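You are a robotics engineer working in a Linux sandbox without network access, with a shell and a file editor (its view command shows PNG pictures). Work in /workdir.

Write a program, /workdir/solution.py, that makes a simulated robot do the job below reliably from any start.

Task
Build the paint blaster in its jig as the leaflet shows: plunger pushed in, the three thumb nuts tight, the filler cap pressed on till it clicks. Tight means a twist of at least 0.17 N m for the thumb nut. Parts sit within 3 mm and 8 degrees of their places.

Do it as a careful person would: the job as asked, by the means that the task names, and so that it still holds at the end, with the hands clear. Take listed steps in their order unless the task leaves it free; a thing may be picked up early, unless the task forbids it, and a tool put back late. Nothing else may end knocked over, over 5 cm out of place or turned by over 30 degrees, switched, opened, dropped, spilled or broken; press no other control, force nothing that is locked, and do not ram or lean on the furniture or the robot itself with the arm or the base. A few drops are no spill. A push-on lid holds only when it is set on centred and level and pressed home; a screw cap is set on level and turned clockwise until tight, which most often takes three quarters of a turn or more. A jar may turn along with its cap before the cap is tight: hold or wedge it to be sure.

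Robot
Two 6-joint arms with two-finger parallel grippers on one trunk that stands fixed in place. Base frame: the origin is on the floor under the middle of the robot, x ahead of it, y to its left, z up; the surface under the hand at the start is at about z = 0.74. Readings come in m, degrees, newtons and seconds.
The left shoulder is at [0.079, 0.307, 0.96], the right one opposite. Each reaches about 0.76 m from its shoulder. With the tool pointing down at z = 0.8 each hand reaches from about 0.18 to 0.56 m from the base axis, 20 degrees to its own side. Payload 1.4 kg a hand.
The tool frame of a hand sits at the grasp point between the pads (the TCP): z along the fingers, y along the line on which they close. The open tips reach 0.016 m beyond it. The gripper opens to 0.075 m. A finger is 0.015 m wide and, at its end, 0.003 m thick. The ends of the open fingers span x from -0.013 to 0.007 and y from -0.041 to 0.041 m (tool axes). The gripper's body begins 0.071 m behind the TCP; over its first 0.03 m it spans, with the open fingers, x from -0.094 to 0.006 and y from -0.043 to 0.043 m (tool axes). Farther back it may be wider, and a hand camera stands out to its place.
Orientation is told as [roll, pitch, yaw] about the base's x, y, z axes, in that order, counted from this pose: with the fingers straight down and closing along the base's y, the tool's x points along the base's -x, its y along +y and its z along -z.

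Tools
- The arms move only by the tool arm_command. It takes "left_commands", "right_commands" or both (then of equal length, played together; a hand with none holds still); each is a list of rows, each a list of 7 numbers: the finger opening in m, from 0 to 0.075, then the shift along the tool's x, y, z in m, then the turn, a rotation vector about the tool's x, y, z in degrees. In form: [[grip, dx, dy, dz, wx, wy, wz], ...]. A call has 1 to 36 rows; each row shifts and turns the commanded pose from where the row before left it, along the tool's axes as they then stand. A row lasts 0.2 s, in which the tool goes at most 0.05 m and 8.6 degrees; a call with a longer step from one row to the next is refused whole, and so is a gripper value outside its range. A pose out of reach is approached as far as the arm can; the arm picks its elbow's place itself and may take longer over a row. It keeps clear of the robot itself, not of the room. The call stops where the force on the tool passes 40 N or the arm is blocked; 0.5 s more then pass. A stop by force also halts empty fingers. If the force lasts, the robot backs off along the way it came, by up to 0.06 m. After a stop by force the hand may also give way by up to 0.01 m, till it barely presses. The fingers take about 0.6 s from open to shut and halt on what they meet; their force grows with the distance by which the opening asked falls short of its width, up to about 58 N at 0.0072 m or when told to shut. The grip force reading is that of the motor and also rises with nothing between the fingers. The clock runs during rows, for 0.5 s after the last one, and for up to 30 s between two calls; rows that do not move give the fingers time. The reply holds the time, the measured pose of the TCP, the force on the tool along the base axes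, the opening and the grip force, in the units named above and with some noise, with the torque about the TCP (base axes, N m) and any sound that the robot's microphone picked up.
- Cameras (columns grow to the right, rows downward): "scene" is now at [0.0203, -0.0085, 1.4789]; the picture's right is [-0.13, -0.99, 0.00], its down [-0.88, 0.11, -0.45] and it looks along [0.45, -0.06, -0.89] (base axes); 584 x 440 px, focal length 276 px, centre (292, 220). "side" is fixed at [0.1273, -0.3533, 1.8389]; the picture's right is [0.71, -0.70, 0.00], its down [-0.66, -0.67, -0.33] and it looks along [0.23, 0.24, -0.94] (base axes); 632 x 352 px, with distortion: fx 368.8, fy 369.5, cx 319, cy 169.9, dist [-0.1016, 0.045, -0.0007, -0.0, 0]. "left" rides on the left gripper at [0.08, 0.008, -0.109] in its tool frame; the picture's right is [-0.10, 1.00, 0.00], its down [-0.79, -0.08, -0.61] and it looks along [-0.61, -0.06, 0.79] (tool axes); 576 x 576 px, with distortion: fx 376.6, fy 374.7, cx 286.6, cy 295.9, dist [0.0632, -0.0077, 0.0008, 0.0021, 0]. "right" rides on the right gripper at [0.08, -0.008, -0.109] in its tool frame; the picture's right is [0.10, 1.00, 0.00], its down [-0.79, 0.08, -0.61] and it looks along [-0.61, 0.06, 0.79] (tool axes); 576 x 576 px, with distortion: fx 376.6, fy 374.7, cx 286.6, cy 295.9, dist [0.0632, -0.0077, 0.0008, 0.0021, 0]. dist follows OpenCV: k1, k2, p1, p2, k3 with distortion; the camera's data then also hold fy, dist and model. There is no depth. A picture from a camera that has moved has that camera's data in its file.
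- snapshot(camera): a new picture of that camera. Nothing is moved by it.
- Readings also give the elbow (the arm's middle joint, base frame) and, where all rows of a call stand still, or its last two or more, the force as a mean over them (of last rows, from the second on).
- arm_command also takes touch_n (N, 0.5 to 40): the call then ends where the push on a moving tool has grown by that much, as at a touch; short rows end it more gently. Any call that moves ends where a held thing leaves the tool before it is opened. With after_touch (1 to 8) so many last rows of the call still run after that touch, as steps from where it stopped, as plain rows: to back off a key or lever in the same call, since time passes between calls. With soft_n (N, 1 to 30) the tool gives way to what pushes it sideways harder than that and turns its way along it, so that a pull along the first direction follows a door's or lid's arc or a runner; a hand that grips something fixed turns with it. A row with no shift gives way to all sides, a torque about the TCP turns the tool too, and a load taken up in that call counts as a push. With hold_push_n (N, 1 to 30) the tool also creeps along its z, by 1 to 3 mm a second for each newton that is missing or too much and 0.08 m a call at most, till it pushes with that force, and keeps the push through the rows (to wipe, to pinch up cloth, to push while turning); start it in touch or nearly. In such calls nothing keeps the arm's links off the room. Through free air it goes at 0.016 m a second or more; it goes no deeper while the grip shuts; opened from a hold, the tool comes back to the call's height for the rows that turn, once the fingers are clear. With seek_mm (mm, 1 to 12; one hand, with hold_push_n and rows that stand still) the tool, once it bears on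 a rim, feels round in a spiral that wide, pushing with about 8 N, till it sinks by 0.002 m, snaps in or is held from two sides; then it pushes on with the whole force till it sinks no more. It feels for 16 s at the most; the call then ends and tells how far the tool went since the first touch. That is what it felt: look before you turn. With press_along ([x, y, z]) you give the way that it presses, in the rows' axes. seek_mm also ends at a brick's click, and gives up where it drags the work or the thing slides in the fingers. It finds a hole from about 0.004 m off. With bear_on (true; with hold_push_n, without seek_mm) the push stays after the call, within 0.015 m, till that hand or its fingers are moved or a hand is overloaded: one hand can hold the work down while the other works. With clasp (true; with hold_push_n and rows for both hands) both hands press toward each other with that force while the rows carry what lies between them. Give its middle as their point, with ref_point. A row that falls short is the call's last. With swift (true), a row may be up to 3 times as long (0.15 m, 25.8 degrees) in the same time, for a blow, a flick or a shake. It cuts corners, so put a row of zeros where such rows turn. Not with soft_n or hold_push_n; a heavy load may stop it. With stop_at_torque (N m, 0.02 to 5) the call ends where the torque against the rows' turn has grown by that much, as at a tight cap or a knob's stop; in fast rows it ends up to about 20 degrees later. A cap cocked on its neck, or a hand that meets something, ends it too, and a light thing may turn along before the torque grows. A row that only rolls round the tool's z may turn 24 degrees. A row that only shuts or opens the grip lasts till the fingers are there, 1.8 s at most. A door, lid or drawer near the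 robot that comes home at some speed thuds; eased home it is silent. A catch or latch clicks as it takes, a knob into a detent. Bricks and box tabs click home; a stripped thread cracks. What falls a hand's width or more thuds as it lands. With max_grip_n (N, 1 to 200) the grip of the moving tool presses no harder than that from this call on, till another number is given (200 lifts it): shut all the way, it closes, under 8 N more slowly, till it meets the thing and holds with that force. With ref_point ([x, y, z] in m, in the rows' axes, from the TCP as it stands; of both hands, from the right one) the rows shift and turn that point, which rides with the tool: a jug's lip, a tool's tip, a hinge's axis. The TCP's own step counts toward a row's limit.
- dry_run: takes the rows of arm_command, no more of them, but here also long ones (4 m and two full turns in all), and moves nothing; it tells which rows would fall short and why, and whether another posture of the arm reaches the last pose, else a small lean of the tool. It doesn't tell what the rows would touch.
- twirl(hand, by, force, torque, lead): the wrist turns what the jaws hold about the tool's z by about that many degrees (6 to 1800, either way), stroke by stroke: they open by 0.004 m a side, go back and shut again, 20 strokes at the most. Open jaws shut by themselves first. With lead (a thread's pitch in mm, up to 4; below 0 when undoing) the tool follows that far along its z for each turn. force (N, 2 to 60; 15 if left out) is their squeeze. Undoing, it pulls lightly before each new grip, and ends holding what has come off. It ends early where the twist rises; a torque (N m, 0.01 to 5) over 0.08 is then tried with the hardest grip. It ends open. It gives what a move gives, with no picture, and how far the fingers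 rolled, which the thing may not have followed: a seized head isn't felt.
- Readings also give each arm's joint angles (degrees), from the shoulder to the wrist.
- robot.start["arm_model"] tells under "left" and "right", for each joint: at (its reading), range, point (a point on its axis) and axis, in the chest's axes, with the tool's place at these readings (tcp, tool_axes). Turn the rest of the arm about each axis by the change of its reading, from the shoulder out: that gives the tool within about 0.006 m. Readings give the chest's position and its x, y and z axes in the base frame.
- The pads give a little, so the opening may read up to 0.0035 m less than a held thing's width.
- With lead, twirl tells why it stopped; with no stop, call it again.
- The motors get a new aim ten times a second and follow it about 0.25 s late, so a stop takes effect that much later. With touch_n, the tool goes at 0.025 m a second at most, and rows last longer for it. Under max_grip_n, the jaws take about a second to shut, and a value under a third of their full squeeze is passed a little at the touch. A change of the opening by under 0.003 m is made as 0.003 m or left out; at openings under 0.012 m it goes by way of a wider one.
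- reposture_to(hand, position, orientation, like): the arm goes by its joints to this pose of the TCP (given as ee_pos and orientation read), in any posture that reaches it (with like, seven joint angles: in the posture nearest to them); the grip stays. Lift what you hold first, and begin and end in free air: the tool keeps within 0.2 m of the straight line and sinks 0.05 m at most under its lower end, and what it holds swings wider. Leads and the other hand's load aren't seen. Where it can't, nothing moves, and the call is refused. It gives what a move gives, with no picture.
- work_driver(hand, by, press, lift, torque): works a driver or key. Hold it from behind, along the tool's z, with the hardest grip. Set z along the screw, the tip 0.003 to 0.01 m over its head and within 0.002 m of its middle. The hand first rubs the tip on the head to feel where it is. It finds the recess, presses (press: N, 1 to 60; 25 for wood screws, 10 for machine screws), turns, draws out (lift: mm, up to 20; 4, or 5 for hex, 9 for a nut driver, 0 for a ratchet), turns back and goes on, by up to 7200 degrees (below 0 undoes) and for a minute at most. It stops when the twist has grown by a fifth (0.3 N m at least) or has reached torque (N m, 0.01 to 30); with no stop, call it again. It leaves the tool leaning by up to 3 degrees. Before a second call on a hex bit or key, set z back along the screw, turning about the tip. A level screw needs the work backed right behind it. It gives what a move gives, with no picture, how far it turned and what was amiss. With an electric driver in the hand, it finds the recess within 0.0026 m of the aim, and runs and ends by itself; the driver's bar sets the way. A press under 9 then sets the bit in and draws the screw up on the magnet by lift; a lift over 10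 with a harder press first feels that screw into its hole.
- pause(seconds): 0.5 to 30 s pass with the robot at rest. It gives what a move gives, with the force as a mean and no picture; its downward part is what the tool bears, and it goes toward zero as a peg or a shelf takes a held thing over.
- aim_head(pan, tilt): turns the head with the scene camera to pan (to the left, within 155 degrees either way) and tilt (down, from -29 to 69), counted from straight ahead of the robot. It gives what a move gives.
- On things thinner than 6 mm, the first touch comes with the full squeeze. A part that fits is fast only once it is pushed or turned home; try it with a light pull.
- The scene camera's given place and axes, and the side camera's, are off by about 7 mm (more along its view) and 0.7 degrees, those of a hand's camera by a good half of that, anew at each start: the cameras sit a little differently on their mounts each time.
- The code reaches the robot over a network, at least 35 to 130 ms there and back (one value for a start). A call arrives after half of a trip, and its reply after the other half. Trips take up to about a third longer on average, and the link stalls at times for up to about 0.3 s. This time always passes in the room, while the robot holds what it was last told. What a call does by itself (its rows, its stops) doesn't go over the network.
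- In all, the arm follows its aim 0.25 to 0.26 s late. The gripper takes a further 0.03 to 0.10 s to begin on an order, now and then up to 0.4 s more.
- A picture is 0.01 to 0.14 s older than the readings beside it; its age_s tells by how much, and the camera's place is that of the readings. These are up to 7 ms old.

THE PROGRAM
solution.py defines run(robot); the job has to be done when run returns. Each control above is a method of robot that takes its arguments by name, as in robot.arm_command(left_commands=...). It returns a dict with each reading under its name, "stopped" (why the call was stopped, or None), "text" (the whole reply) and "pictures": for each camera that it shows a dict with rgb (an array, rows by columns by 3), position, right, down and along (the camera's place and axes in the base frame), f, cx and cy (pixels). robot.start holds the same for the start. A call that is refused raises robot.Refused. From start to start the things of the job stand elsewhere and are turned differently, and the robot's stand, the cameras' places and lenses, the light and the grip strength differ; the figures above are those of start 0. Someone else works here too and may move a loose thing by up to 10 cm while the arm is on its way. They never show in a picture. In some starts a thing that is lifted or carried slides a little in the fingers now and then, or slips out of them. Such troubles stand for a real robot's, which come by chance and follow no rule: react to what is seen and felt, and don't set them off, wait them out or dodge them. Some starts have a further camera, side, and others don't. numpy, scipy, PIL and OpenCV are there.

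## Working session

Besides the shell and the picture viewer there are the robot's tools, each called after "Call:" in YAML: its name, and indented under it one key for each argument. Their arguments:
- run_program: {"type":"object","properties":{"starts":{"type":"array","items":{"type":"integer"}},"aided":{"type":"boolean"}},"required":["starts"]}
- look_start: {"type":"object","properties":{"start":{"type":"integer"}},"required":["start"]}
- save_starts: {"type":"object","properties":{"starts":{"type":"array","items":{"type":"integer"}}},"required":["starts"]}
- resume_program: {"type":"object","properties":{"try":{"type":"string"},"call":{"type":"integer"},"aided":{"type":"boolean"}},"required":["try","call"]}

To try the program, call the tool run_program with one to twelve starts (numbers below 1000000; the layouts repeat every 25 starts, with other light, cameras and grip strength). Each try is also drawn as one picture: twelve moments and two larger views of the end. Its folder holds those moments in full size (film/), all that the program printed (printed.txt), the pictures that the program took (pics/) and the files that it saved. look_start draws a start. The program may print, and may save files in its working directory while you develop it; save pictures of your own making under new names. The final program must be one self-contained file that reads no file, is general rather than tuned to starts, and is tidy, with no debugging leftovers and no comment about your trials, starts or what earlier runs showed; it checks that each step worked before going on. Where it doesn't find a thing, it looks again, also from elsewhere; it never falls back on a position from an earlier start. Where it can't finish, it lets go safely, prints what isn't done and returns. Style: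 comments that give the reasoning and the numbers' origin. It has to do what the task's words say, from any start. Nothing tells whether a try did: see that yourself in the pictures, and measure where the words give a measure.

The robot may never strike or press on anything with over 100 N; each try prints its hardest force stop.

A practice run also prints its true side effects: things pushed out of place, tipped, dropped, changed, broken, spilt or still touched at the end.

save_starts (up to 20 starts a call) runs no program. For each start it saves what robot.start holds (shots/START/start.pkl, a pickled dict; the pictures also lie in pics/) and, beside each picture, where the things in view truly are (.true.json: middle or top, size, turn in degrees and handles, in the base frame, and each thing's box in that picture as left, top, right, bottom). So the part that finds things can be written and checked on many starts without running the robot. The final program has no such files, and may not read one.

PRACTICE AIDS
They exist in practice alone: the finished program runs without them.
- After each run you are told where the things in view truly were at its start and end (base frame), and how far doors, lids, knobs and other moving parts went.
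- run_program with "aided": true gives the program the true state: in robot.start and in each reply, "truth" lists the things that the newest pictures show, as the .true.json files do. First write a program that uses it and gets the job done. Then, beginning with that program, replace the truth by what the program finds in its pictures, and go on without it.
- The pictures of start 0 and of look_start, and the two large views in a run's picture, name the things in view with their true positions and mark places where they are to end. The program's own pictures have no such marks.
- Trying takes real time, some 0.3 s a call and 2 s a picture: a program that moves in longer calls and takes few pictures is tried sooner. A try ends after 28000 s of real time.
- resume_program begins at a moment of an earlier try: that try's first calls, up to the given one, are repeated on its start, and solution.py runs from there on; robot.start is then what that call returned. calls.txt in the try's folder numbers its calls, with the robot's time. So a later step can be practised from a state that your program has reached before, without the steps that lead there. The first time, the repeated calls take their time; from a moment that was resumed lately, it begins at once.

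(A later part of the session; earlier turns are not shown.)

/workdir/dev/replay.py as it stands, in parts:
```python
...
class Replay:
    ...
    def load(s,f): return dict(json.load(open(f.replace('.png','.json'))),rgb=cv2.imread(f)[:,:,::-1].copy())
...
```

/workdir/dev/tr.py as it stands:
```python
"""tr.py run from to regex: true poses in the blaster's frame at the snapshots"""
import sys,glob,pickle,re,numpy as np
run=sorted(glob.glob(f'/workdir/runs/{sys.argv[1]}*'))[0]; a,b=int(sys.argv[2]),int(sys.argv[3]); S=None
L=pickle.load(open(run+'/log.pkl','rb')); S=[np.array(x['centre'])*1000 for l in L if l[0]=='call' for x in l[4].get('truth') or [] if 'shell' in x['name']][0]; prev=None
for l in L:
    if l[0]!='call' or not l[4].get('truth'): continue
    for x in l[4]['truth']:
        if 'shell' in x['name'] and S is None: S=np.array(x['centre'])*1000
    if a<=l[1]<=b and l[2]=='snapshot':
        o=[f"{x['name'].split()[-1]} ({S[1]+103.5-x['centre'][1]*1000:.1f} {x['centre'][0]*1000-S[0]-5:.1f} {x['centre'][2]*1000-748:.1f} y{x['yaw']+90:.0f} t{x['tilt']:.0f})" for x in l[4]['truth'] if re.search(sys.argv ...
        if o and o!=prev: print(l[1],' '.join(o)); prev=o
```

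```bash
cd /workdir/dev; cat ../runs/028_start144/printed.txt | tail -20; tail -3 ../runs/028_start144/calls.txt; ls ../runs/028_start144; python fin.py 028 | sed 's/@[0-9]*//g'; python slips.py 028
```

```text
168 341.8 s snapshot
169 349.6 s arm_command
170 349.6 s snapshot
calls.txt
film
film.png
pics
printed.txt
solution.py
028_start130 cylin(0,0,0 y0 t0) plung(1,0,0 y0 t15) block(0,0,0 y0 t0) barre(-1,0,0 y-1 t0) nozzl(-1,0,0 y0 t0) trigg(-2,1,0 y-6 t0) sprin(1,0,0 y0 t0) chamb(0,1,0 y0 t0) tank(0,1,0 y-1 t0) cover(0,1,0 y0 t0) cap(0,0,-11 y75 t0)
028_start131 cylin(-1,0,0 y0 t0) plung(1,0,0 y0 t15) block(0,0,0 y-1 t0) barre(0,0,0 y0 t0) nozzl(-1,0,0 y0 t0) trigg(-1,1,0 y-1 t1) sprin(1,1,0 y-1 t0) chamb(0,1,0 y0 t0) tank(0,1,0 y0 t0) cover(0,1,0 y0 t0) cap(0,0,-11 y-33 t0)
028_start132 cylin(-1,0,0 y-1 t0) plung(1,0,0 y-1 t15) block(-1,0,0 y0 t0) barre(-1,0,0 y0 t0) nozzl(-1,0,0 y0 t0) trigg(-2,1,0 y-3 t1) sprin(0,1,0 y-1 t0) chamb(-2,1,0 y0 t0) tank(0,1,0 y-1 t0) cover(-1,1,0 y0 t0) cap(0,0,-11 y-85 t0)
028_start133 cylin(-1,0,0 y0 t0) plung(0,0,0 y-1 t15) block(-1,0,0 y0 t0) barre(-1,0,0 y-1 t0) nozzl(-1,0,0 y0 t0) trigg(-2,1,0 y-2 t1) sprin(0,0,0 y0 t22) chamb(-2,1,0 y0 t0) tank(-1,1,0 y-1 t0) cover(-2,0,0 y0 t0) cap(-2,0,-11 y11 t0)
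028_start134 cylin(-1,0,0 y-1 t0) plung(-2,0,0 y0 t15) block(0,0,0 y-1 t0) barre(0,0,0 y-1 t0) nozzl(-1,0,0 y0 t0) trigg(-1,1,0 y-2 t1) sprin(1,1,0 y0 t0) chamb(0,1,0 y0 t0) tank(0,1,0 y-1 t0) cover(-1,0,0 y0 t0) cap(0,0,-11 y14 t0)
028_start135 cylin(0,0,0 y0 t0) plung(0,0,0 y0 t15) block(1,0,0 y1 t0) barre(0,0,0 y0 t0) nozzl(0,0,0 y0 t0) trigg(1,0,0 y2 t1) sprin(2,0,0 y0 t20) chamb(0,-1,0 y0 t0)
028_start137 cylin(-2,0,0 y0 t0) plung(0,0,0 y-1 t15) block(-1,0,0 y0 t0) barre(-2,0,0 y-1 t0) nozzl(-2,0,0 y-1 t0) trigg(-2,1,0 y-1 t1) sprin(0,0,0 y0 t22) chamb(-2,1,0 y0 t0) tank(0,0,0 y-2 t0) cover(-1,0,0 y-1 t0) cap(0,0,-11 y-16 t0)
028_start138 cylin(-1,2,0 y0 t0) plung(0,0,0 y-1 t15) block(0,0,1 y0 t0) nozzl(-1,0,0 y0 t0) chamb(0,0,0 y0 t0)
028_start130 562 []
028_start131 550 ['53 air chamb SLIDE [ 2.4 -0.  -2.3 -0.1  4.3 -1.5] 0.46/0.58', '272 spring le SLIDE [-4.6  0.  -3.2 -0.   0.6  0.1] 0.44/0.62']
028_start132 582 []
028_start133 654 ['338 spring le SLIDE [-2.2 -0.  -6.4 -0.   0.5  0.1] 0.36/0.59']
028_start134 623 ['365 tank left SLIDE [-4.3 -0.6  0.   0.7 -6.7  1.8] 0.33/0.44']
028_start135 450 ['287 barrel le SLIDE [-0.6  0.1  0.8 -0.2 -4.1 -0.1] 0.36/0.48', '303 spring le SLIDE [-3.1  0.2 -3.3  0.   0.5  0.6] 0.46/0.58', '365 tank left DROP [(127, 28)]']
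028_start137 724 ['222 plunger r SLIDE [-0.1 -0.2 -1.5 -0.  -4.5 -0.2] 0.46/0.58', '286 barrel ri SLIDE [-4.5  0.  -1.2  0.  -1.5 -0.1] 0.31/0.6', '338 spring le SLIDE [-5.9 -0.3 -4.1 -0.1 -0.2 -0.6] 0.4/0.59']
028_start138 185 ['97 pump cyli SLIDE [-6.5 -0.  -0.5  0.1  0.3 -0.5] 0.31/0.59']Traceback (most recent call last):
  File "/workdir/dev/fin.py", line 6, in <module>
    L=[l for l in pickle.load(open(run+'/log.pkl','rb')) if l[0]=='call' and l[4].get('truth')]
                              ~~~~^^^^^^^^^^^^^^^^^^^^^
FileNotFoundError: [Errno 2] No such file or directory: '/workdir/runs/028_start144/log.pkl'
```

```bash
cd /workdir/dev; W=160 ./P 028_start135 330 380 | grep -v FOUND; python tr.py 028_start135 330 380 'tank'; W=600 ./P 028_start138 170 200
```

```text
332 PLAN trigger right 20 16.40 True
334 take trigger 22 0.77 [0.7 1.8 -0.1 0.1 -0.1 0.2]
336 take trigger 0 0.75 [0 1.7 0.1 0.1 0 -0.3]
337 touched -1.10
338 at [0.8 1.2 -0.3 -0.1 0 -0.2]
339 width 14.80 16.40
341 held 0.53 [1.2 0.1 -0.3 0.1 0 2.4] 0.57 [1.2 0.1 -0.6 0.1 1.1 2.5] 14.80 False
343 held 0.44 [0.2 -0.1 0.3 0.1 0 -0.1] 0.44 [0.6 0 0.6 0.1 0.3 -0] 14.80 True
345 held 0.43 [0.2 0 0.3 0 0 0.1] 0.42 [0.9 0.1 0.9 0 -0.1 0] 14.80 True
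345 off [0.1 0.7 1.4 0 -0.1 0]
346 down [-2 -0.5 16.8 0.3 0.4 -0.1] [-0.8  0.  -0.3]
347 down [-2.3 0.4 15.4 0.5 0.6 0.1] [-0.3  0.  -0.3]
348 ring [3.5, 5, 6.5, 8] [-1 0.2 13.6 0.1 0.4 0.1] [ 4.1  4.  -0.2]
349 down [-1.1 0 7.5 0.1 0.3 -0.3] [ 1.2 -1.2 -0.2]
350 down [-0.8 0.2 0.9 0.4 0.6 -0.3] [-0.5 -1.6  0.1]
351 push [-1.2 -0.4 0.3 0 0.3 0.3] [3.5 5.2 2.7]
355 RESULT trigger 0.71 0.88 [ 0.39 -0.04 -0.02  0.61  0.36  2.49] True
355 PLAN tank left 10 15.80 True
358 take tank 22 0.57 [-0.4 0.6 -1.4 0.2 0.6 -0.2]
360 take tank 0 0.52 [0.5 0.8 -1.8 0.2 0.5 0]
361 at [0.4 -1.9 -0.7 0.4 0 0.1]
362 width 14.40 15.80
364 held 0.58 [0.7 0.1 -0.8 0.1 0 -0.6] 0.58 [0 0.2 -1.8 0.1 0 -0.6] 14.40 True
365 >> left joints allow a turn about the tool's z of: [80, -170] stopped in row 5 (left hand): the held thing left the tool; the commanded pose is now the meas
365 AGAIN tank stopped in row 5 (left hand): the held thing left the tool; the commanded pose is now the measured one
366  HEARD thud, thud, thud
334 tank (-5.5 -137.0 13.0 y-11 t0)
364 tank (-3.5 -137.0 44.0 y-12 t0)
370 tank (-646.5 -653.0 -730.0 y-71 t163)
170 at [0 0.3 -0.1 0 0 -0.1]
171 width 44.30 45
173 held 0.63 [0.2 0.1 -0.4 -0.1 0 -0.4] 0.64 [-0.3 0.1 -1 -0.1 -0.5 -0.5] 44.30 False
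175 held 0.55 [-0.1 0.2 -0.3 -0.1 0 0] 0.57 [-0.8 0.1 -0.9 0 -1.5 -0.1] 44.30 True
177 held 0.55 [-0.1 0 -0.2 0 0 0.6] 0.56 [-0.9 -0.1 -1 0 -1.2 0.5] 44.30 True
177 off [-1.1 0 1.4 0.3 -0.1 0.2]
178 down [0.9 -1.4 1.8 -0.1 -0.2 -0] [-5.6 -4.2  0.4]
179 down [-0.1 -0.6 -0.6 -0.1 0.1 0.1] [1.7 0.7 0.7]
180 push [0.4 -1 -1.3 0 0.1 -0.1] [-2.5 -1.1  2.6]
184 RESULT nozzle 0.54 0.93 [-0.01  0.19 -0.08 -0.49  0.65 -0.94] True
```

View /workdir/runs/028_start144/film.png

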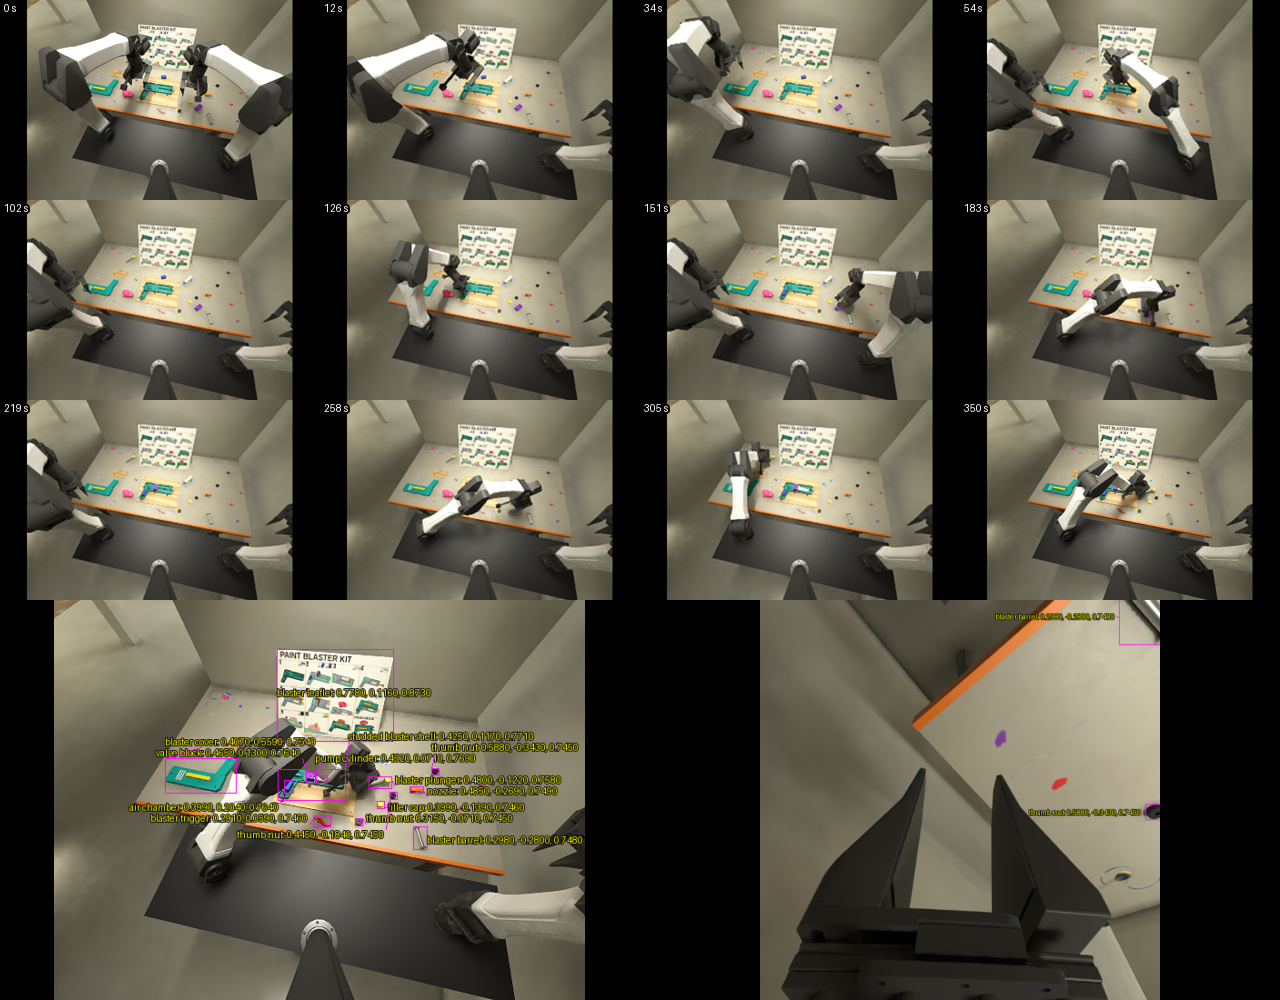

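```bash
cd /workdir/dev; cat ../src/b_vision.py
```

```text
# ---------------------------------------------------------------------------------------------
# Vision: bodies are modelled as convex solids, and their edges are laid over the pictures.
# ---------------------------------------------------------------------------------------------
# Colours of upward faces as the cameras show them (RGB). They only predict the sign and the hue
# of the step across an edge. The last number is 0 where the brightness can't be foretold: metal
# mirrors the lamps, and white plastic is brighter or darker than the table as the shadows fall.
PAINTS = {
    'table': (178, 174, 160, 1), 'wood': (225, 185, 125, 1), 'teal': (35, 160, 148, 1),
    'blue': (45, 80, 205, 1), 'purple': (115, 45, 165, 1), 'white': (225, 220, 203, 0),
    'orange': (240, 115, 35, 1), 'red': (220, 45, 40, 1), 'pink': (240, 75, 135, 1),
    'yellow': (235, 205, 40, 1), 'black': (50, 50, 50, 1), 'hole': (10, 10, 10, 1),
    'metal': (125, 122, 118, 0), 'rod': (80, 80, 80, 1), 'finger': (48, 47, 44, 1),
}
PAINT_INDEX = {name: i for i, name in enumerate(PAINTS)}
PAINT_RGB = np.array([v[:3] for v in PAINTS.values()], float)
PAINT_SURE = np.array([v[3] for v in PAINTS.values()], bool)
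# Brightness and two hue axes of the log of RGB. Shadows shift only the first.
OPPONENT = np.array([[1 / 3, 1 / 3, 1 / 3], [0.8, -0.8, 0], [0.5, 0.5, -1.0]], np.float32)


def tones(rgb):
    return np.log(np.asarray(rgb, np.float32) + 25) @ OPPONENT.T


def disc(d):
    return cv2.getStructuringElement(cv2.MORPH_ELLIPSE, (int(d) | 1,) * 2)


# The clearances in mm that are told apart; below zero, bodies overlap.
MARGINS = (-2, 0, 1, 2, 3, 4, 6, 9, 13, 18, 25)


class Shape:
    """A body made of convex solids, with points along all its edges."""

    def __init__(self, items, step=2.0, rough=False):
        """items: (solid, name of its paint) pairs. A rough body is known by its texture alone."""
        verts, planes, edges = [], [], []
        for solid, _ in items:
            k, n = solid.shape[:2]
            idx = np.arange(k * n).reshape(k, n) + sum(map(len, verts))
            mid = solid.mean((0, 1))
            nxt = np.roll(solid, -1, 1)
            side = np.cross(nxt[1:] - solid[:-1], solid[1:] - nxt[:-1]).reshape(-1, 3)
            caps = [np.cross(solid[r] - mid, nxt[r] - mid).sum(0) for r in (0, -1)]
            at = np.vstack([((solid[1:] + nxt[:-1]) / 2).reshape(-1, 3), solid[0].mean(0), solid[-1].mean(0)])
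            normal = unit(np.vstack([side] + caps))
            normal *= np.where(((at - mid) * normal).sum(1) < 0, -1, 1)[:, None]
            f0 = sum(map(len, planes))
            face = np.arange((k - 1) * n).reshape(k - 1, n) + f0
            rings = np.vstack([np.full(n, f0 + (k - 1) * n), face, np.full(n, f0 + (k - 1) * n + 1)])
            for parts in ((idx, np.roll(idx, -1, 1), rings[:-1], rings[1:]),
                          (idx[:-1], idx[1:], np.roll(face, 1, 1), face)):
                edges.append(np.stack([a.ravel() for a in np.broadcast_arrays(*parts, len(verts))], 1))
            planes.append(np.c_[normal, -(at * normal).sum(1)])
            verts.append(solid.reshape(-1, 3))
        self.items, self.rough, self.cell = items, rough, step / 2.5
        self.paint = np.array([PAINT_INDEX[name] for _, name in items])
        self.verts, self.planes = np.vstack(verts), np.vstack(planes)
        self.faces = np.array([len(p) for p in planes])
        self.first_face = np.cumsum(self.faces) - self.faces
        self.first_vert = np.cumsum([0] + [len(v) for v in verts[:-1]])
        self.middle = (self.verts.min(0) + self.verts.max(0)) / 2
        self.radius = np.linalg.norm(self.verts - self.middle, axis=1).max()
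        e = np.vstack(edges)
        length = np.linalg.norm(self.verts[e[:, 1]] - self.verts[e[:, 0]], axis=1)
        e, length = e[length > 0.3], length[length > 0.3]
        count = np.maximum(1, np.round(length / step)).astype(int)
        self.frac = np.concatenate([(np.arange(c) + 0.5) / c for c in count])
        e, self.share = np.repeat(e, count, 0), np.repeat(length / count, count)
        a, b = self.verts[e[:, 0]], self.verts[e[:, 1]]
        self.ends, self.owner = e[:, :2], e[:, 4]
        self.points, self.tangents = a + (b - a) * self.frac[:, None], unit(b - a)
        self.n1, self.n2 = self.planes[e[:, 2], :3], self.planes[e[:, 3], :3]
        # Faces that meet at under 35 degrees are facets of something round: no crease shows.
        self.sharp = (self.n1 * self.n2).sum(1) < 0.82

    def depth_of(self, P):
        """How deep the points lie in the body; below zero outside, never more than they are away."""
        d = P @ self.planes[:, :3].T + self.planes[:, 3]
        return -np.maximum.reduceat(d, self.first_face, 1).min(1)

    def skin(self):
        """Points all over the surface, about a twelfth of each solid's size apart."""
        out = []
        for solid, _ in self.items:
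            apart = max(1.5, np.ptp(solid, axis=(0, 1)).max() / 12)
            ends = [np.broadcast_to(ring.mean(0), solid[:1].shape) for ring in (solid[0], solid[-1])]
            P = np.concatenate([ends[0], solid, ends[1]])
            # First from ring to ring, then round each ring.
            for closed in (False, True):
                P = np.concatenate([np.linspace(a, b, int(np.abs(b - a).max() / apart) + 1, endpoint=False)
                                    for a, b in zip(P, np.roll(P, -1, 0) if closed else P[1:])]).swapaxes(0, 1)
            P = P.reshape(-1, 3)
            out.append(P[np.unique(np.round(P / apart * 1.5), axis=0, return_index=True)[1]])
        return np.vstack(out + [self.verts])

    def roofs(self):
        """A map of the body's height, grown by each of the margins, and the place of its first cell."""
        corner = self.verts.min(0)[:2] - MARGINS[-1] - 2 * self.cell
        size = np.ceil((self.verts.max(0)[:2] + MARGINS[-1] + 2 * self.cell - corner) / self.cell).astype(int)
        grid = corner + self.cell * (np.indices(size).reshape(2, -1).T + 0.5)
        # Seen from 100 m above, the rays are as good as parallel.
        above, rays = pose(np.diag([1, -1, -1]), (0, 0, 1e5)), np.c_[grid * (1e-5, -1e-5), np.ones(len(grid))]
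        depth = np.concatenate([cast([(self, above)], some)[0] for some in np.array_split(rays, 16)])
        roof = np.maximum(1e5 - depth, -1e3).reshape(size).astype(np.float32)
        return np.dstack([(cv2.dilate if m > 0 else cv2.erode)(roof, disc(2 * round(abs(m) / self.cell))) + m
                          for m in MARGINS]), corner

    def roof_at(self, P):
        roofs, corner = self.roofs
        i, j = np.clip((P[:, :2] - corner) / self.cell, 0, np.array(roofs.shape[:2]) - 1).astype(int).T
        return roofs[i, j]

    def room(self, P):
        """The largest margin that the points keep from the body as they come down on it from above."""
        P = P[P[:, 2] < self.verts[:, 2].max() + MARGINS[-1]]
        free = (self.roof_at(P) < P[:, 2:]).all(0).sum()
        return MARGINS[free - 1] if free else -5


def cast(bodies, rays):
    """First hits of camera rays (z = 1) on (shape, pose in the camera) pairs.

    Gives the depth, the face's normal, the paint and the index of the body (-1: none).
    """
    depth, normal = np.full(len(rays), np.inf), np.zeros((len(rays), 3))
    paint, who = np.zeros(len(rays), int), np.full(len(rays), -1)
    for index, (shape, T) in enumerate(bodies):
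        V = apply(T, shape.verts)
        uv = V[:, :2] / np.maximum(V[:, 2:], 1e-3)
        lo, hi = np.minimum.reduceat(uv, shape.first_vert), np.maximum.reduceat(uv, shape.first_vert)
        near = np.nonzero(((rays[:, :2] >= lo.min(0)) & (rays[:, :2] <= hi.max(0))).all(1))[0]
        u, v = rays[near, :1], rays[near, 1:2]
        r, s = np.nonzero((u >= lo[:, 0]) & (u <= hi[:, 0]) & (v >= lo[:, 1]) & (v <= hi[:, 1]))
        if not len(r):
            continue
        r, count = near[r], shape.faces[s]
        start = np.cumsum(count) - count
        face = np.repeat(shape.first_face[s] - start, count) + np.arange(count.sum())
        n = shape.planes[:, :3] @ T[:3, :3].T
        d = shape.planes[:, 3] - n @ T[:3, 3]
        rate = n[face, 0] * np.repeat(rays[r, 0], count) + n[face, 1] * np.repeat(rays[r, 1], count) + n[face, 2]
        t = -d[face] / np.where(np.abs(rate) < 1e-9, 1e-9, rate)
        inward = rate <= -1e-9
        enter = np.maximum.reduceat(np.where(inward, t, -np.inf), start)
        leave = np.minimum.reduceat(np.where(inward, np.inf, t), start)
        entry = np.maximum.reduceat(np.where(t == np.repeat(enter, count), face, 0), start)
        hit = np.nonzero((enter < leave) & (enter > 0) & (enter < depth[r]))[0]
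        hit = hit[np.argsort(-enter[hit])]
        depth[r[hit]], normal[r[hit]] = enter[hit], n[entry[hit]]
        paint[r[hit]], who[r[hit]] = shape.paint[s[hit]], index
    return depth, normal, paint, who


class Picture:
    """One picture with its lens. `cam` is the camera's pose: as told at first, then as corrected."""

    def __init__(self, data):
        self.rgb = np.asarray(data['rgb'])
        self.size = np.array(self.rgb.shape[1::-1])
        self.f = np.array([data['f'], data.get('fy') or data['f']], float)
        self.c = np.array([data['cx'], data['cy']], float)
        self.dist = np.zeros(5) if data.get('dist') is None else np.array(data['dist'], float)
        axes = np.array([data['right'], data['down'], data['along']], float).T
        self.cam = self.told = pose(square_up(axes), np.array(data['position']) * 1000)

    def project(self, P):
        """Pixels of points given in the camera's frame."""
        z = np.maximum(P[..., 2], 1)
        x, y = P[..., 0] / z, P[..., 1] / z
        r = np.minimum(x * x + y * y, 2.5)
        k1, k2, p1, p2, k3 = self.dist
        g = 1 + r * (k1 + r * (k2 + r * k3))
        return np.stack([x * g + 2 * p1 * x * y + p2 * (r + 2 * x * x),
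                         y * g + p1 * (r + 2 * y * y) + 2 * p2 * x * y], -1) * self.f + self.c

    def pixels(self, P):
        return self.project(apply(inv(self.cam), P))

    def rays(self, px):
        K = np.array([[self.f[0], 0, self.c[0]], [0, self.f[1], self.c[1]], [0, 0, 1]])
        xy = cv2.undistortPoints(np.array(px, float).reshape(-1, 1, 2), K, self.dist).reshape(-1, 2)
        return np.c_[xy, np.ones(len(xy))]

    def on_level(self, px, z):
        """Where the pixels' rays meet the level z."""
        r = self.rays(px) @ self.cam[:3, :3].T
        return self.cam[:3, 3] + r * ((z - self.cam[2, 3]) / np.minimum(r[:, 2:], -1e-3))

    def inside(self, px, margin=3):
        return ((px > margin) & (px < self.size - 1 - margin)).all(-1)

    def scale(self, p):
        """Pixels to the mm at a point."""
        return self.f[0] / max(apply(inv(self.cam), p)[2], 20)

    @functools.lru_cache(8)
    def layer(self, blur, pitch=0):
        """The picture smoothed; with a pitch in pixels, bright just where it has stripes that fine."""
        image = self.rgb.astype(np.float32)
        if pitch:
            grey = np.log(cv2.GaussianBlur(image.mean(2), (0, 0), 0.6) + 25)
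            lines = np.maximum(*(cv2.morphologyEx(grey, op, disc(pitch * 0.8 + 2))
                                 for op in (cv2.MORPH_TOPHAT, cv2.MORPH_BLACKHAT)))
            # The shell's rims are as fine as the spring's coils, but teal.
            lines *= tones(cv2.GaussianBlur(image, (0, 0), 0.6))[..., 1] > -0.3
            lines = cv2.morphologyEx(np.clip((lines - 0.06) / 0.1, 0, 1), cv2.MORPH_CLOSE, disc(pitch * 1.2))
            image = np.dstack([60 + 100 * cv2.morphologyEx(lines, cv2.MORPH_OPEN, disc(pitch * 1.6))] * 3)
        return cv2.GaussianBlur(image, (0, 0), blur)


def sample(image, px):
    px = px.astype(np.float32)
    return cv2.remap(image, px[..., 0], px[..., 1], cv2.INTER_LINEAR, borderMode=cv2.BORDER_REPLICATE)


class Edges:
    """The edge points of one body that should show in a picture, and the colour step across each."""

    def __init__(self, pic, shape, T, others=(), most=600):
        self.pic, self.shape = pic, shape
        # The turns of the spring are 3.4 mm apart.
        self.pitch = max(2, round(3.4 * pic.scale(apply(T, shape.middle)))) if shape.rough else 0
        eye = inv(pic.cam)
        bodies = [(s, eye @ B) for s, B in [(shape, T)] + list(others)]
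        T, up = bodies[0][1], eye[:3, 2]
        sight = inv(T)[:3, 3] - shape.points
        a, b = (sight * shape.n1).sum(1) > 0, (sight * shape.n2).sum(1) > 0
        i = np.nonzero((a != b) | (a & shape.sharp))[0]
        P = apply(T, shape.points[i])
        keep = pic.inside(pic.project(P)) & (P[:, 2] > 20) & (np.hypot(P[:, 0], P[:, 1]) < 1.55 * P[:, 2])
        thin = max(1.0, keep.sum() / most)
        self.framed = keep.mean() if len(keep) else 0.0
        keep = np.nonzero(keep)[0][np.arange(0, keep.sum() - 0.5, thin).astype(int)]
        i, P = i[keep], P[keep]
        # Two rays pass a hair to either side of each point and tell what is seen there.
        across = np.cross(P, shape.tangents[i] @ T[:3, :3].T)
        slant = np.linalg.norm(across, axis=1) / np.linalg.norm(P, axis=1)
        both = np.vstack([P + 0.06 * unit(across), P - 0.06 * unit(across)])
        depth, normal, paint, who = (v.reshape((2, len(i)) + v.shape[1:]) for v in cast(bodies, both / both[:, 2:]))
        # Light comes from above: upright faces get about a third of what level ones get.
        normal[who < 0] = up
        shade = 0.38 + 0.62 * np.clip(normal @ up, -0.2, 1)
        look = tones(PAINT_RGB[paint] * shade[..., None])
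        step = look[0] - look[1]
        self.outline = paint[0] != paint[1]
        if shape.rough:
            step = np.outer((who[0] == 0) * 1.0 - (who[1] == 0), X)
        # Shadows change the brightness and not the hue, so the hue leads wherever it changes.
        coloured = np.linalg.norm(step[:, 1:], axis=1) > 0.3
        sure = PAINT_SURE[paint].all(0) | (paint == PAINT_INDEX['white']).all(0) | shape.rough
        self.gain = np.where(coloured[:, None], (0.3, 1, 1), 1)
        step *= self.gain
        step[~sure, 0] = 0
        # Seen at under 17 degrees, a glossy side mirrors what lies at its foot. Then the foot doesn't
        # show, and the upper edge shows in colours that can't be foretold.
        mirror = ((np.abs((normal * unit(P)).sum(2)) < 0.3) & (np.abs(normal @ up) < 0.5) & (who == 0)).any(0) & shape.sharp[i]
        foot = mirror & self.outline & (np.abs(shape.tangents[i] @ T[:3, :3].T @ up) < 0.5)
        sure &= ~mirror
        self.signed = (coloured & ~mirror) | (sure & (np.linalg.norm(step, axis=1) > 0.15))
        self.step, self.index = unit(step), i
        # An outline between two paints is a true step; a crease is rounded and only shaded.
        self.weight = np.where(self.outline, 1.0, 0.5) * np.minimum(
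            thin * shape.share[i] * slant * pic.f[0] / P[:, 2] / 4, 1.5)
        hidden = depth.max(0) < P[:, 2] - 1.0
        self.clear = self.framed * (1 - (hidden & (who > 0).any(0)).sum() / max(len(i), 1))
        shows = self.signed | (~sure & (self.outline | ((normal[0] * normal[1]).sum(1) < 0.82)))
        own = (who == 0).any(0) & ((who == 0) | (depth > P[:, 2] - 1.0)).all(0)
        self.only(~hidden & ~foot & own & (slant > 0.2) & shows)

    def only(self, keep):
        for name in ('index', 'step', 'gain', 'signed', 'outline', 'weight'):
            setattr(self, name, getattr(self, name)[keep])
        return self

    def lay(self, T):
        """The points' pixels, the normals there, and how a pixel moves as its point moves in the body."""
        T = inv(self.pic.cam) @ T
        P = apply(T, self.shape.points[self.index])
        px = self.pic.project(P)
        slope = np.stack([self.pic.project(P + 0.05 * T[:3, k]) - px for k in range(3)], 2) / 0.05
        t = unit(np.einsum('nij,nj->ni', slope, self.shape.tangents[self.index]))
        return px, np.c_[-t[:, 1], t[:, 0]], slope

    def likeness(self, rise):
        """How much of each rise (points, places, tones) is of the kind that the point expects."""
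        rise = rise * self.gain[:, None].astype(np.float32)
        along = np.maximum(np.einsum('nsc,nc->ns', rise, self.step.astype(np.float32)), 0)
        whole = np.sqrt(np.einsum('nsc,nsc->ns', rise, rise)) + 1e-6
        # Edges between two greys are faint; they count from half the strength on.
        return np.where(self.signed[:, None], along ** 3 / whole ** 2, 2 * whole)

    def match(self, T, reach):
        """Offsets in pixels to the like steps in the picture, sought about `reach` pixels round.

        Also gives how sure each is (0 to 1) and how it changes as the point moves in the body's axes.
        """
        px, n, slope = self.lay(T)
        coarse = max(1, round(reach / 3))
        image = self.pic.layer(0.6 * coarse, self.pitch)
        half = round(2.5 * reach / coarse + 2)
        s = np.arange(-half, half + 0.1, 0.5) * coarse
        line, t = px[:, None] + n[:, None] * s[:, None], n[:, None, ::-1] * (1, -1)
        v = sum(sample(image, line + k * t) for k in (-1.2, 0, 1.2)) / 3
        # Steps are taken relative to one level for each line: a log would pull them to the dark side.
        level = v[:, np.abs(s) <= reach + 1.5].mean(1, keepdims=True) + 25
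        g = self.likeness(((v[:, 2:] - v[:, :-2]) / level) @ OPPONENT.T)
        left, mid, right = g[:, :-2], g[:, 1:-1], g[:, 2:]
        at = s[2:-2] + 0.25 * coarse * (left - right) / np.minimum(left - 2 * mid + right, -1e-9)
        # Each peak votes by its strength (a step of 6% a pixel counts half) and by its nearness.
        vote = np.where((mid >= left) & (mid > right), mid ** 2 / (mid ** 2 + 0.06 ** 2), 0)
        at = np.where(vote > 0, at, 0)
        vote *= np.exp(-0.5 * (at / reach) ** 2)
        total = np.maximum(vote.sum(1), 1e-9)
        offset = (vote * at).sum(1) / total
        spread = (vote * (at - offset[:, None]) ** 2).sum(1) / total
        sure = np.minimum(total, 1) / (1 + spread / (0.4 + 0.25 * reach ** 2))
        return offset, sure, np.einsum('ni,nij->nj', n, slope)


def spread_of(mm, degrees):
    """Six standard deviations, in the units of a twist."""
    return np.r_[np.broadcast_to(mm, 3), np.radians(np.broadcast_to(degrees, 3))]


class Fit:
    """Draws a body's edges onto those in a picture, from coarse to fine.

    The body is expected at `prior`, give or take `spread` along and about the axes of `frame`.
    T is the pose found, score the share of its edges that the picture bears out, and info the
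    information that the picture gives on a twist in that frame.
    """

    def __init__(self, pic, shape, T, spread, reach, others=(), frame=None, prior=None, most=600):
        prior = T if prior is None else prior
        F = shift(*apply(prior, shape.middle)) if frame is None else frame
        self.prior, self.frame, self.prior_info = prior, F, np.diag(spread ** -2.0)
        self.sight = apply(inv(F), pic.cam[:3, 3]) - apply(inv(F) @ prior, shape.middle)
        self.T, self.score, self.info, self.clear, self.length = T, 0.0, np.zeros((6, 6)), 0.0, 0.0
        for reach in [r for r in (24, 16, 11, 7.5, 5, 3.3, 2.2, 1.5) if r <= reach] + [1.0]:
            edges = Edges(pic, shape, self.T, others, most)
            if reach > 3 and edges.outline.sum() > 12:
                edges.only(edges.outline)
            if len(edges.index) < 6:
                self.score = 0.0
                return
            for _ in range(3):
                offset, sure, G = edges.match(self.T, reach)
                B = inv(F) @ self.T
                G = G @ B[:3, :3].T
                J = np.c_[G, np.cross(apply(B, shape.points[edges.index]), G)]
                # The points' errors aren't independent: one of unit weight is taken as good to a pixel.
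                w = sure * edges.weight / max(1.0, reach / 2) ** 2
                self.info = J.T @ (J * w[:, None])
                away = untwist(B @ inv(prior) @ F)
                d = np.linalg.solve(self.info + self.prior_info, J.T @ (w * offset) - away / spread ** 2)
                self.T = F @ twist(d) @ B
            self.score = np.average(sure, weights=edges.weight)
            self.clear, self.length = edges.clear, 4 * edges.weight.sum()


def blend(fits, mm=0.0):
    """The pose on which fits with one prior agree, if each camera's place is known to that many mm.

    Blur lets a small body's size tell its distance only to 1.5%, so no fit has much say along its sight.
    """
    F, prior, info, pull = fits[0].frame, fits[0].prior, fits[0].prior_info, 0
    for fit in fits:
        doubt = np.pad(0.015 ** 2 * np.outer(fit.sight, fit.sight) + mm ** 2 * np.eye(3), (0, 3))
        share = np.linalg.inv(np.eye(6) + fit.info @ doubt)
        info = info + share @ fit.info
        pull = pull + share @ (fit.info + fit.prior_info) @ untwist(inv(F) @ fit.T @ inv(prior) @ F)
    return F @ twist(np.linalg.solve(info, pull)) @ inv(F) @ prior


def search(pic, shape, T, radius, turns, others=(), count=4, pivot=None, level=True):
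    """The likeliest poses of a body that lies as at T, but shifted, turned and, unless level, a little tilted."""
    middle = apply(T, shape.middle if pivot is None else pivot)
    scale = pic.scale(middle)
    # The grid is a 15th of the body's radius wide, but between 1.3 and 5 pixels.
    cell = np.clip(shape.radius * scale / 15, 1.3, 5)
    steps = np.arange(-round(radius * scale / cell), round(radius * scale / cell) + 1) * cell / scale
    grid = np.array([(x, y, 0) for x in steps for y in steps if np.hypot(x, y) <= radius + 1])
    eye, found, slopes = inv(pic.cam), [], None
    for angle in turns:
        B = shift(*middle) @ turn(Z, angle) @ shift(*-middle) @ T
        edges = Edges(pic, shape, B, most=160)
        if len(edges.index) < 8:
            continue
        if slopes is None:
            blur = round(cell * 0.6, 1)
            slopes = np.dstack(np.gradient(tones(pic.layer(blur, edges.pitch)) * (blur / 0.6) ** 0.5, axis=(1, 0)))
        n = edges.lay(B)[1].astype(np.float32)[:, None]
        px = pic.project(apply(eye @ B, shape.points[edges.index])[:, None] + grid @ eye[:3, :3].T)
        g = slopes[tuple(np.clip(px + 0.5, 0, pic.size - 1).astype(int).T[::-1].swapaxes(1, 2))]
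        like = edges.likeness(g[..., :3] * n[..., :1] + g[..., 3:] * n[..., 1:])
        stray = edges.likeness(g[..., :3] * n[..., 1:] - g[..., 3:] * n[..., :1])
        # A step counts if it runs along the edge, not across it.
        vote = like ** 2 / (like ** 2 + 6 * stray ** 2 + 0.04 ** 2) * pic.inside(px)
        score = edges.weight @ vote / edges.weight.sum()
        for k in np.argsort(-score)[:12]:
            found.append((score[k], shift(*grid[k]) @ B))
    best = []
    for _, B in sorted(found, key=lambda f: -f[0]):
        if all(np.abs(apply(B, shape.verts) - apply(C, shape.verts)).max() > 3.5 * cell / scale for C in best):
            best.append(B)
            if len(best) == count:
                break
    spread = spread_of((6, 6, 1.5), (0.7, 0.7, 8)) if level else spread_of((6, 6, 4), 8)
    return [Fit(pic, shape, B, spread, (1.7 if level else 3) * cell, others, most=250) for B in best]


def patches(mask):
    """The pixels of each connected patch of a mask, the largest first."""
    count, labels, stats, _ = cv2.connectedComponentsWithStats(mask.astype(np.uint8))
    return [np.argwhere(labels == k)[:, ::-1] for k in 1 + np.argsort(-stats[1:count, 4]) if stats[k, 4] >= 12]


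def hued(pic, paint, table):
    """A mask of the pixels in that paint. The hue is counted from the table's, which undoes a colour cast."""
    hue = tones(pic.layer(0.6))[..., 1:]
    hue = hue - np.median(hue[table], axis=0)
    like = (tones(PAINTS[paint][:3]) - tones(PAINTS['table'][:3]))[1:]
    along = hue @ like / (like @ like)
    # The nearest two paints, yellow and orange, are 21 degrees of hue apart.
    same = (along > 0.45) & (along < 1.9) & (hue @ unit(like) > np.cos(np.radians(19)) * np.linalg.norm(hue, axis=2))
    return cv2.morphologyEx(same.astype(np.uint8), cv2.MORPH_OPEN, disc(3)) > 0
```

```bash
cd /workdir/dev; cat > seat.py <<'E'
"""felt height at the push against the true height after it"""
import pickle,numpy as np,glob,sys,collections
N={'air':('air chamber',764),'valve':('valve block',763),'pump':('pump cylinder',765),'nozzle':('nozzle',765),'barrel':('blaster barrel',765),'spring':('trigger spring',765),'trigger':('blaster trigger',765),'tank':('blaster tank',769),'cover':('blaster cover',779)}
D=collections.defaultdict(list)
for run in sorted(glob.glob('/workdir/runs/'+(sys.argv[1] if sys.argv[1:] else '0[2-9][5-9]')+'*')):
    try: L=pickle.load(open(run+'/log.pkl','rb'))
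    except Exception: continue
    for i,l in enumerate(L):
        if l[0]=='note' and l[2]=='say':
            t=l[3].replace('[',' ').replace(']',' ').split()
            if t[0]=='PLAN': cur=t[1]
            if t[0]=='down': dn=float(t[3])
            if t[0]=='push' and cur in N:
                tr=[x for m in L[i:i+80] if m[0]=='call' and m[2]=='snapshot' for x in m[4].get('truth') or [] if x['name']==N[cur][0]]
                if tr: D[cur].append((dn,float(t[3]),tr[0]['centre'][2]*1000-N[cur][1],tr[0]['tilt'],run[-3:],l[1]))
for k,v in D.items():
    a=np.array([x[:3] for x in v]); ok=np.abs(a[:,2])<0.5
    print(k,len(v),'seated: down %.1f sd %.1f max %.1f; push %.1f sd %.1f max %.1f'%(a[ok,0].mean(),a[ok,0].std(),a[ok,0].max(),a[ok,1].mean(),a[ok,1].std(),a[ok,1].max()),[x for x,o in zip(v,ok) if not o])
E
python seat.py
```

```text
air 32 seated: down 1.8 sd 2.6 max 7.4; push -0.6 sd 1.8 max 1.5 []/workdir/dev/seat.py:18: RuntimeWarning: Mean of empty slice.
  print(k,len(v),'seated: down %.1f sd %.1f max %.1f; push %.1f sd %.1f max %.1f'%(a[ok,0].mean(),a[ok,0].std(),a[ok,0].max(),a[ok,1].mean(),a[ok,1].std(),a[ok,1].max()),[x for x,o in zip(v,ok) if not o])
numpy/_core/_methods.py:144: RuntimeWarning: invalid value encountered in scalar divide
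  ret = ret.dtype.type(ret / rcount)
numpy/_core/_methods.py:222: RuntimeWarning: Degrees of freedom <= 0 for slice
  ret = _var(a, axis=axis, dtype=dtype, out=out, ddof=ddof,
numpy/_core/_methods.py:180: RuntimeWarning: invalid value encountered in divide
  arrmean = um.true_divide(arrmean, div, out=arrmean,
numpy/_core/_methods.py:214: RuntimeWarning: invalid value encountered in scalar divide
  ret = ret.dtype.type(ret / rcount)
Traceback (most recent call last):
  File "/workdir/dev/seat.py", line 18, in <module>
    print(k,len(v),'seated: down %.1f sd %.1f max %.1f; push %.1f sd %.1f max %.1f'%(a[ok,0].mean(),a[ok,0].std(),a[ok,0].max(),a[ok,1].mean(),a[ok,1].std(),a[ok,1].max()),[x for x,o in zip(v,ok) if not o])
                                                                                                                  ~~~~~~~~~~~^^
ValueError: zero-size array to reduction operation maximum which has no identity
```

```bash
cd /workdir; wc -l src/*.py solution.py; ls dev; ls runs | tail -20; free -m; df -h /workdir | tail -1
```

```text
   143 src/a_geom.py
   430 src/b_vision.py
   178 src/c_models.py
   240 src/d_arm.py
   230 src/e_bench.py
   183 src/f_find.py
   220 src/g_plan.py
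   425 src/h_handle.py
    90 src/i_job.py
  2223 solution.py
  4362 total
P
R
ba.py
build.py
calls.py
cam.py
cmp.py
ed.py
err2.py
errfit.py
exp_base.py
fin.py
fingerfit.py
fric.py
hooks.py
kin.py
lib.py
mem.py
mont.py
nuts.py
old_vision.py
p.py
partfit.py
parts_data.py
pl.py
prof.py
rect.py
refind.py
replay.py
rest.py
seat.py
shellfit.py
shellfit2.py
slid.py
slips.py
stiff.py
sweep.py
t.py
t2.py
t3.py
t4.py
t5.py
t6.py
tr.py
truth.py
x_fric.py
x_full.py
x_keep.py
x_nut.py
x_stiff.py
x_survey.py
x_try.py
026_start115
026_start116
026_start117
027_start118
027_start119
027_start120
027_start121
027_start122
027_start123
027_start129
027_start136
028_start130
028_start131
028_start132
028_start133
028_start134
028_start135
028_start137
028_start138
028_start144
               total        used        free      shared  buff/cache   available
Mem:            3984         353        3505          13         353        3630
Swap:              0           0           0
/dev/vda        252G  4.6G   77G   6% /
```

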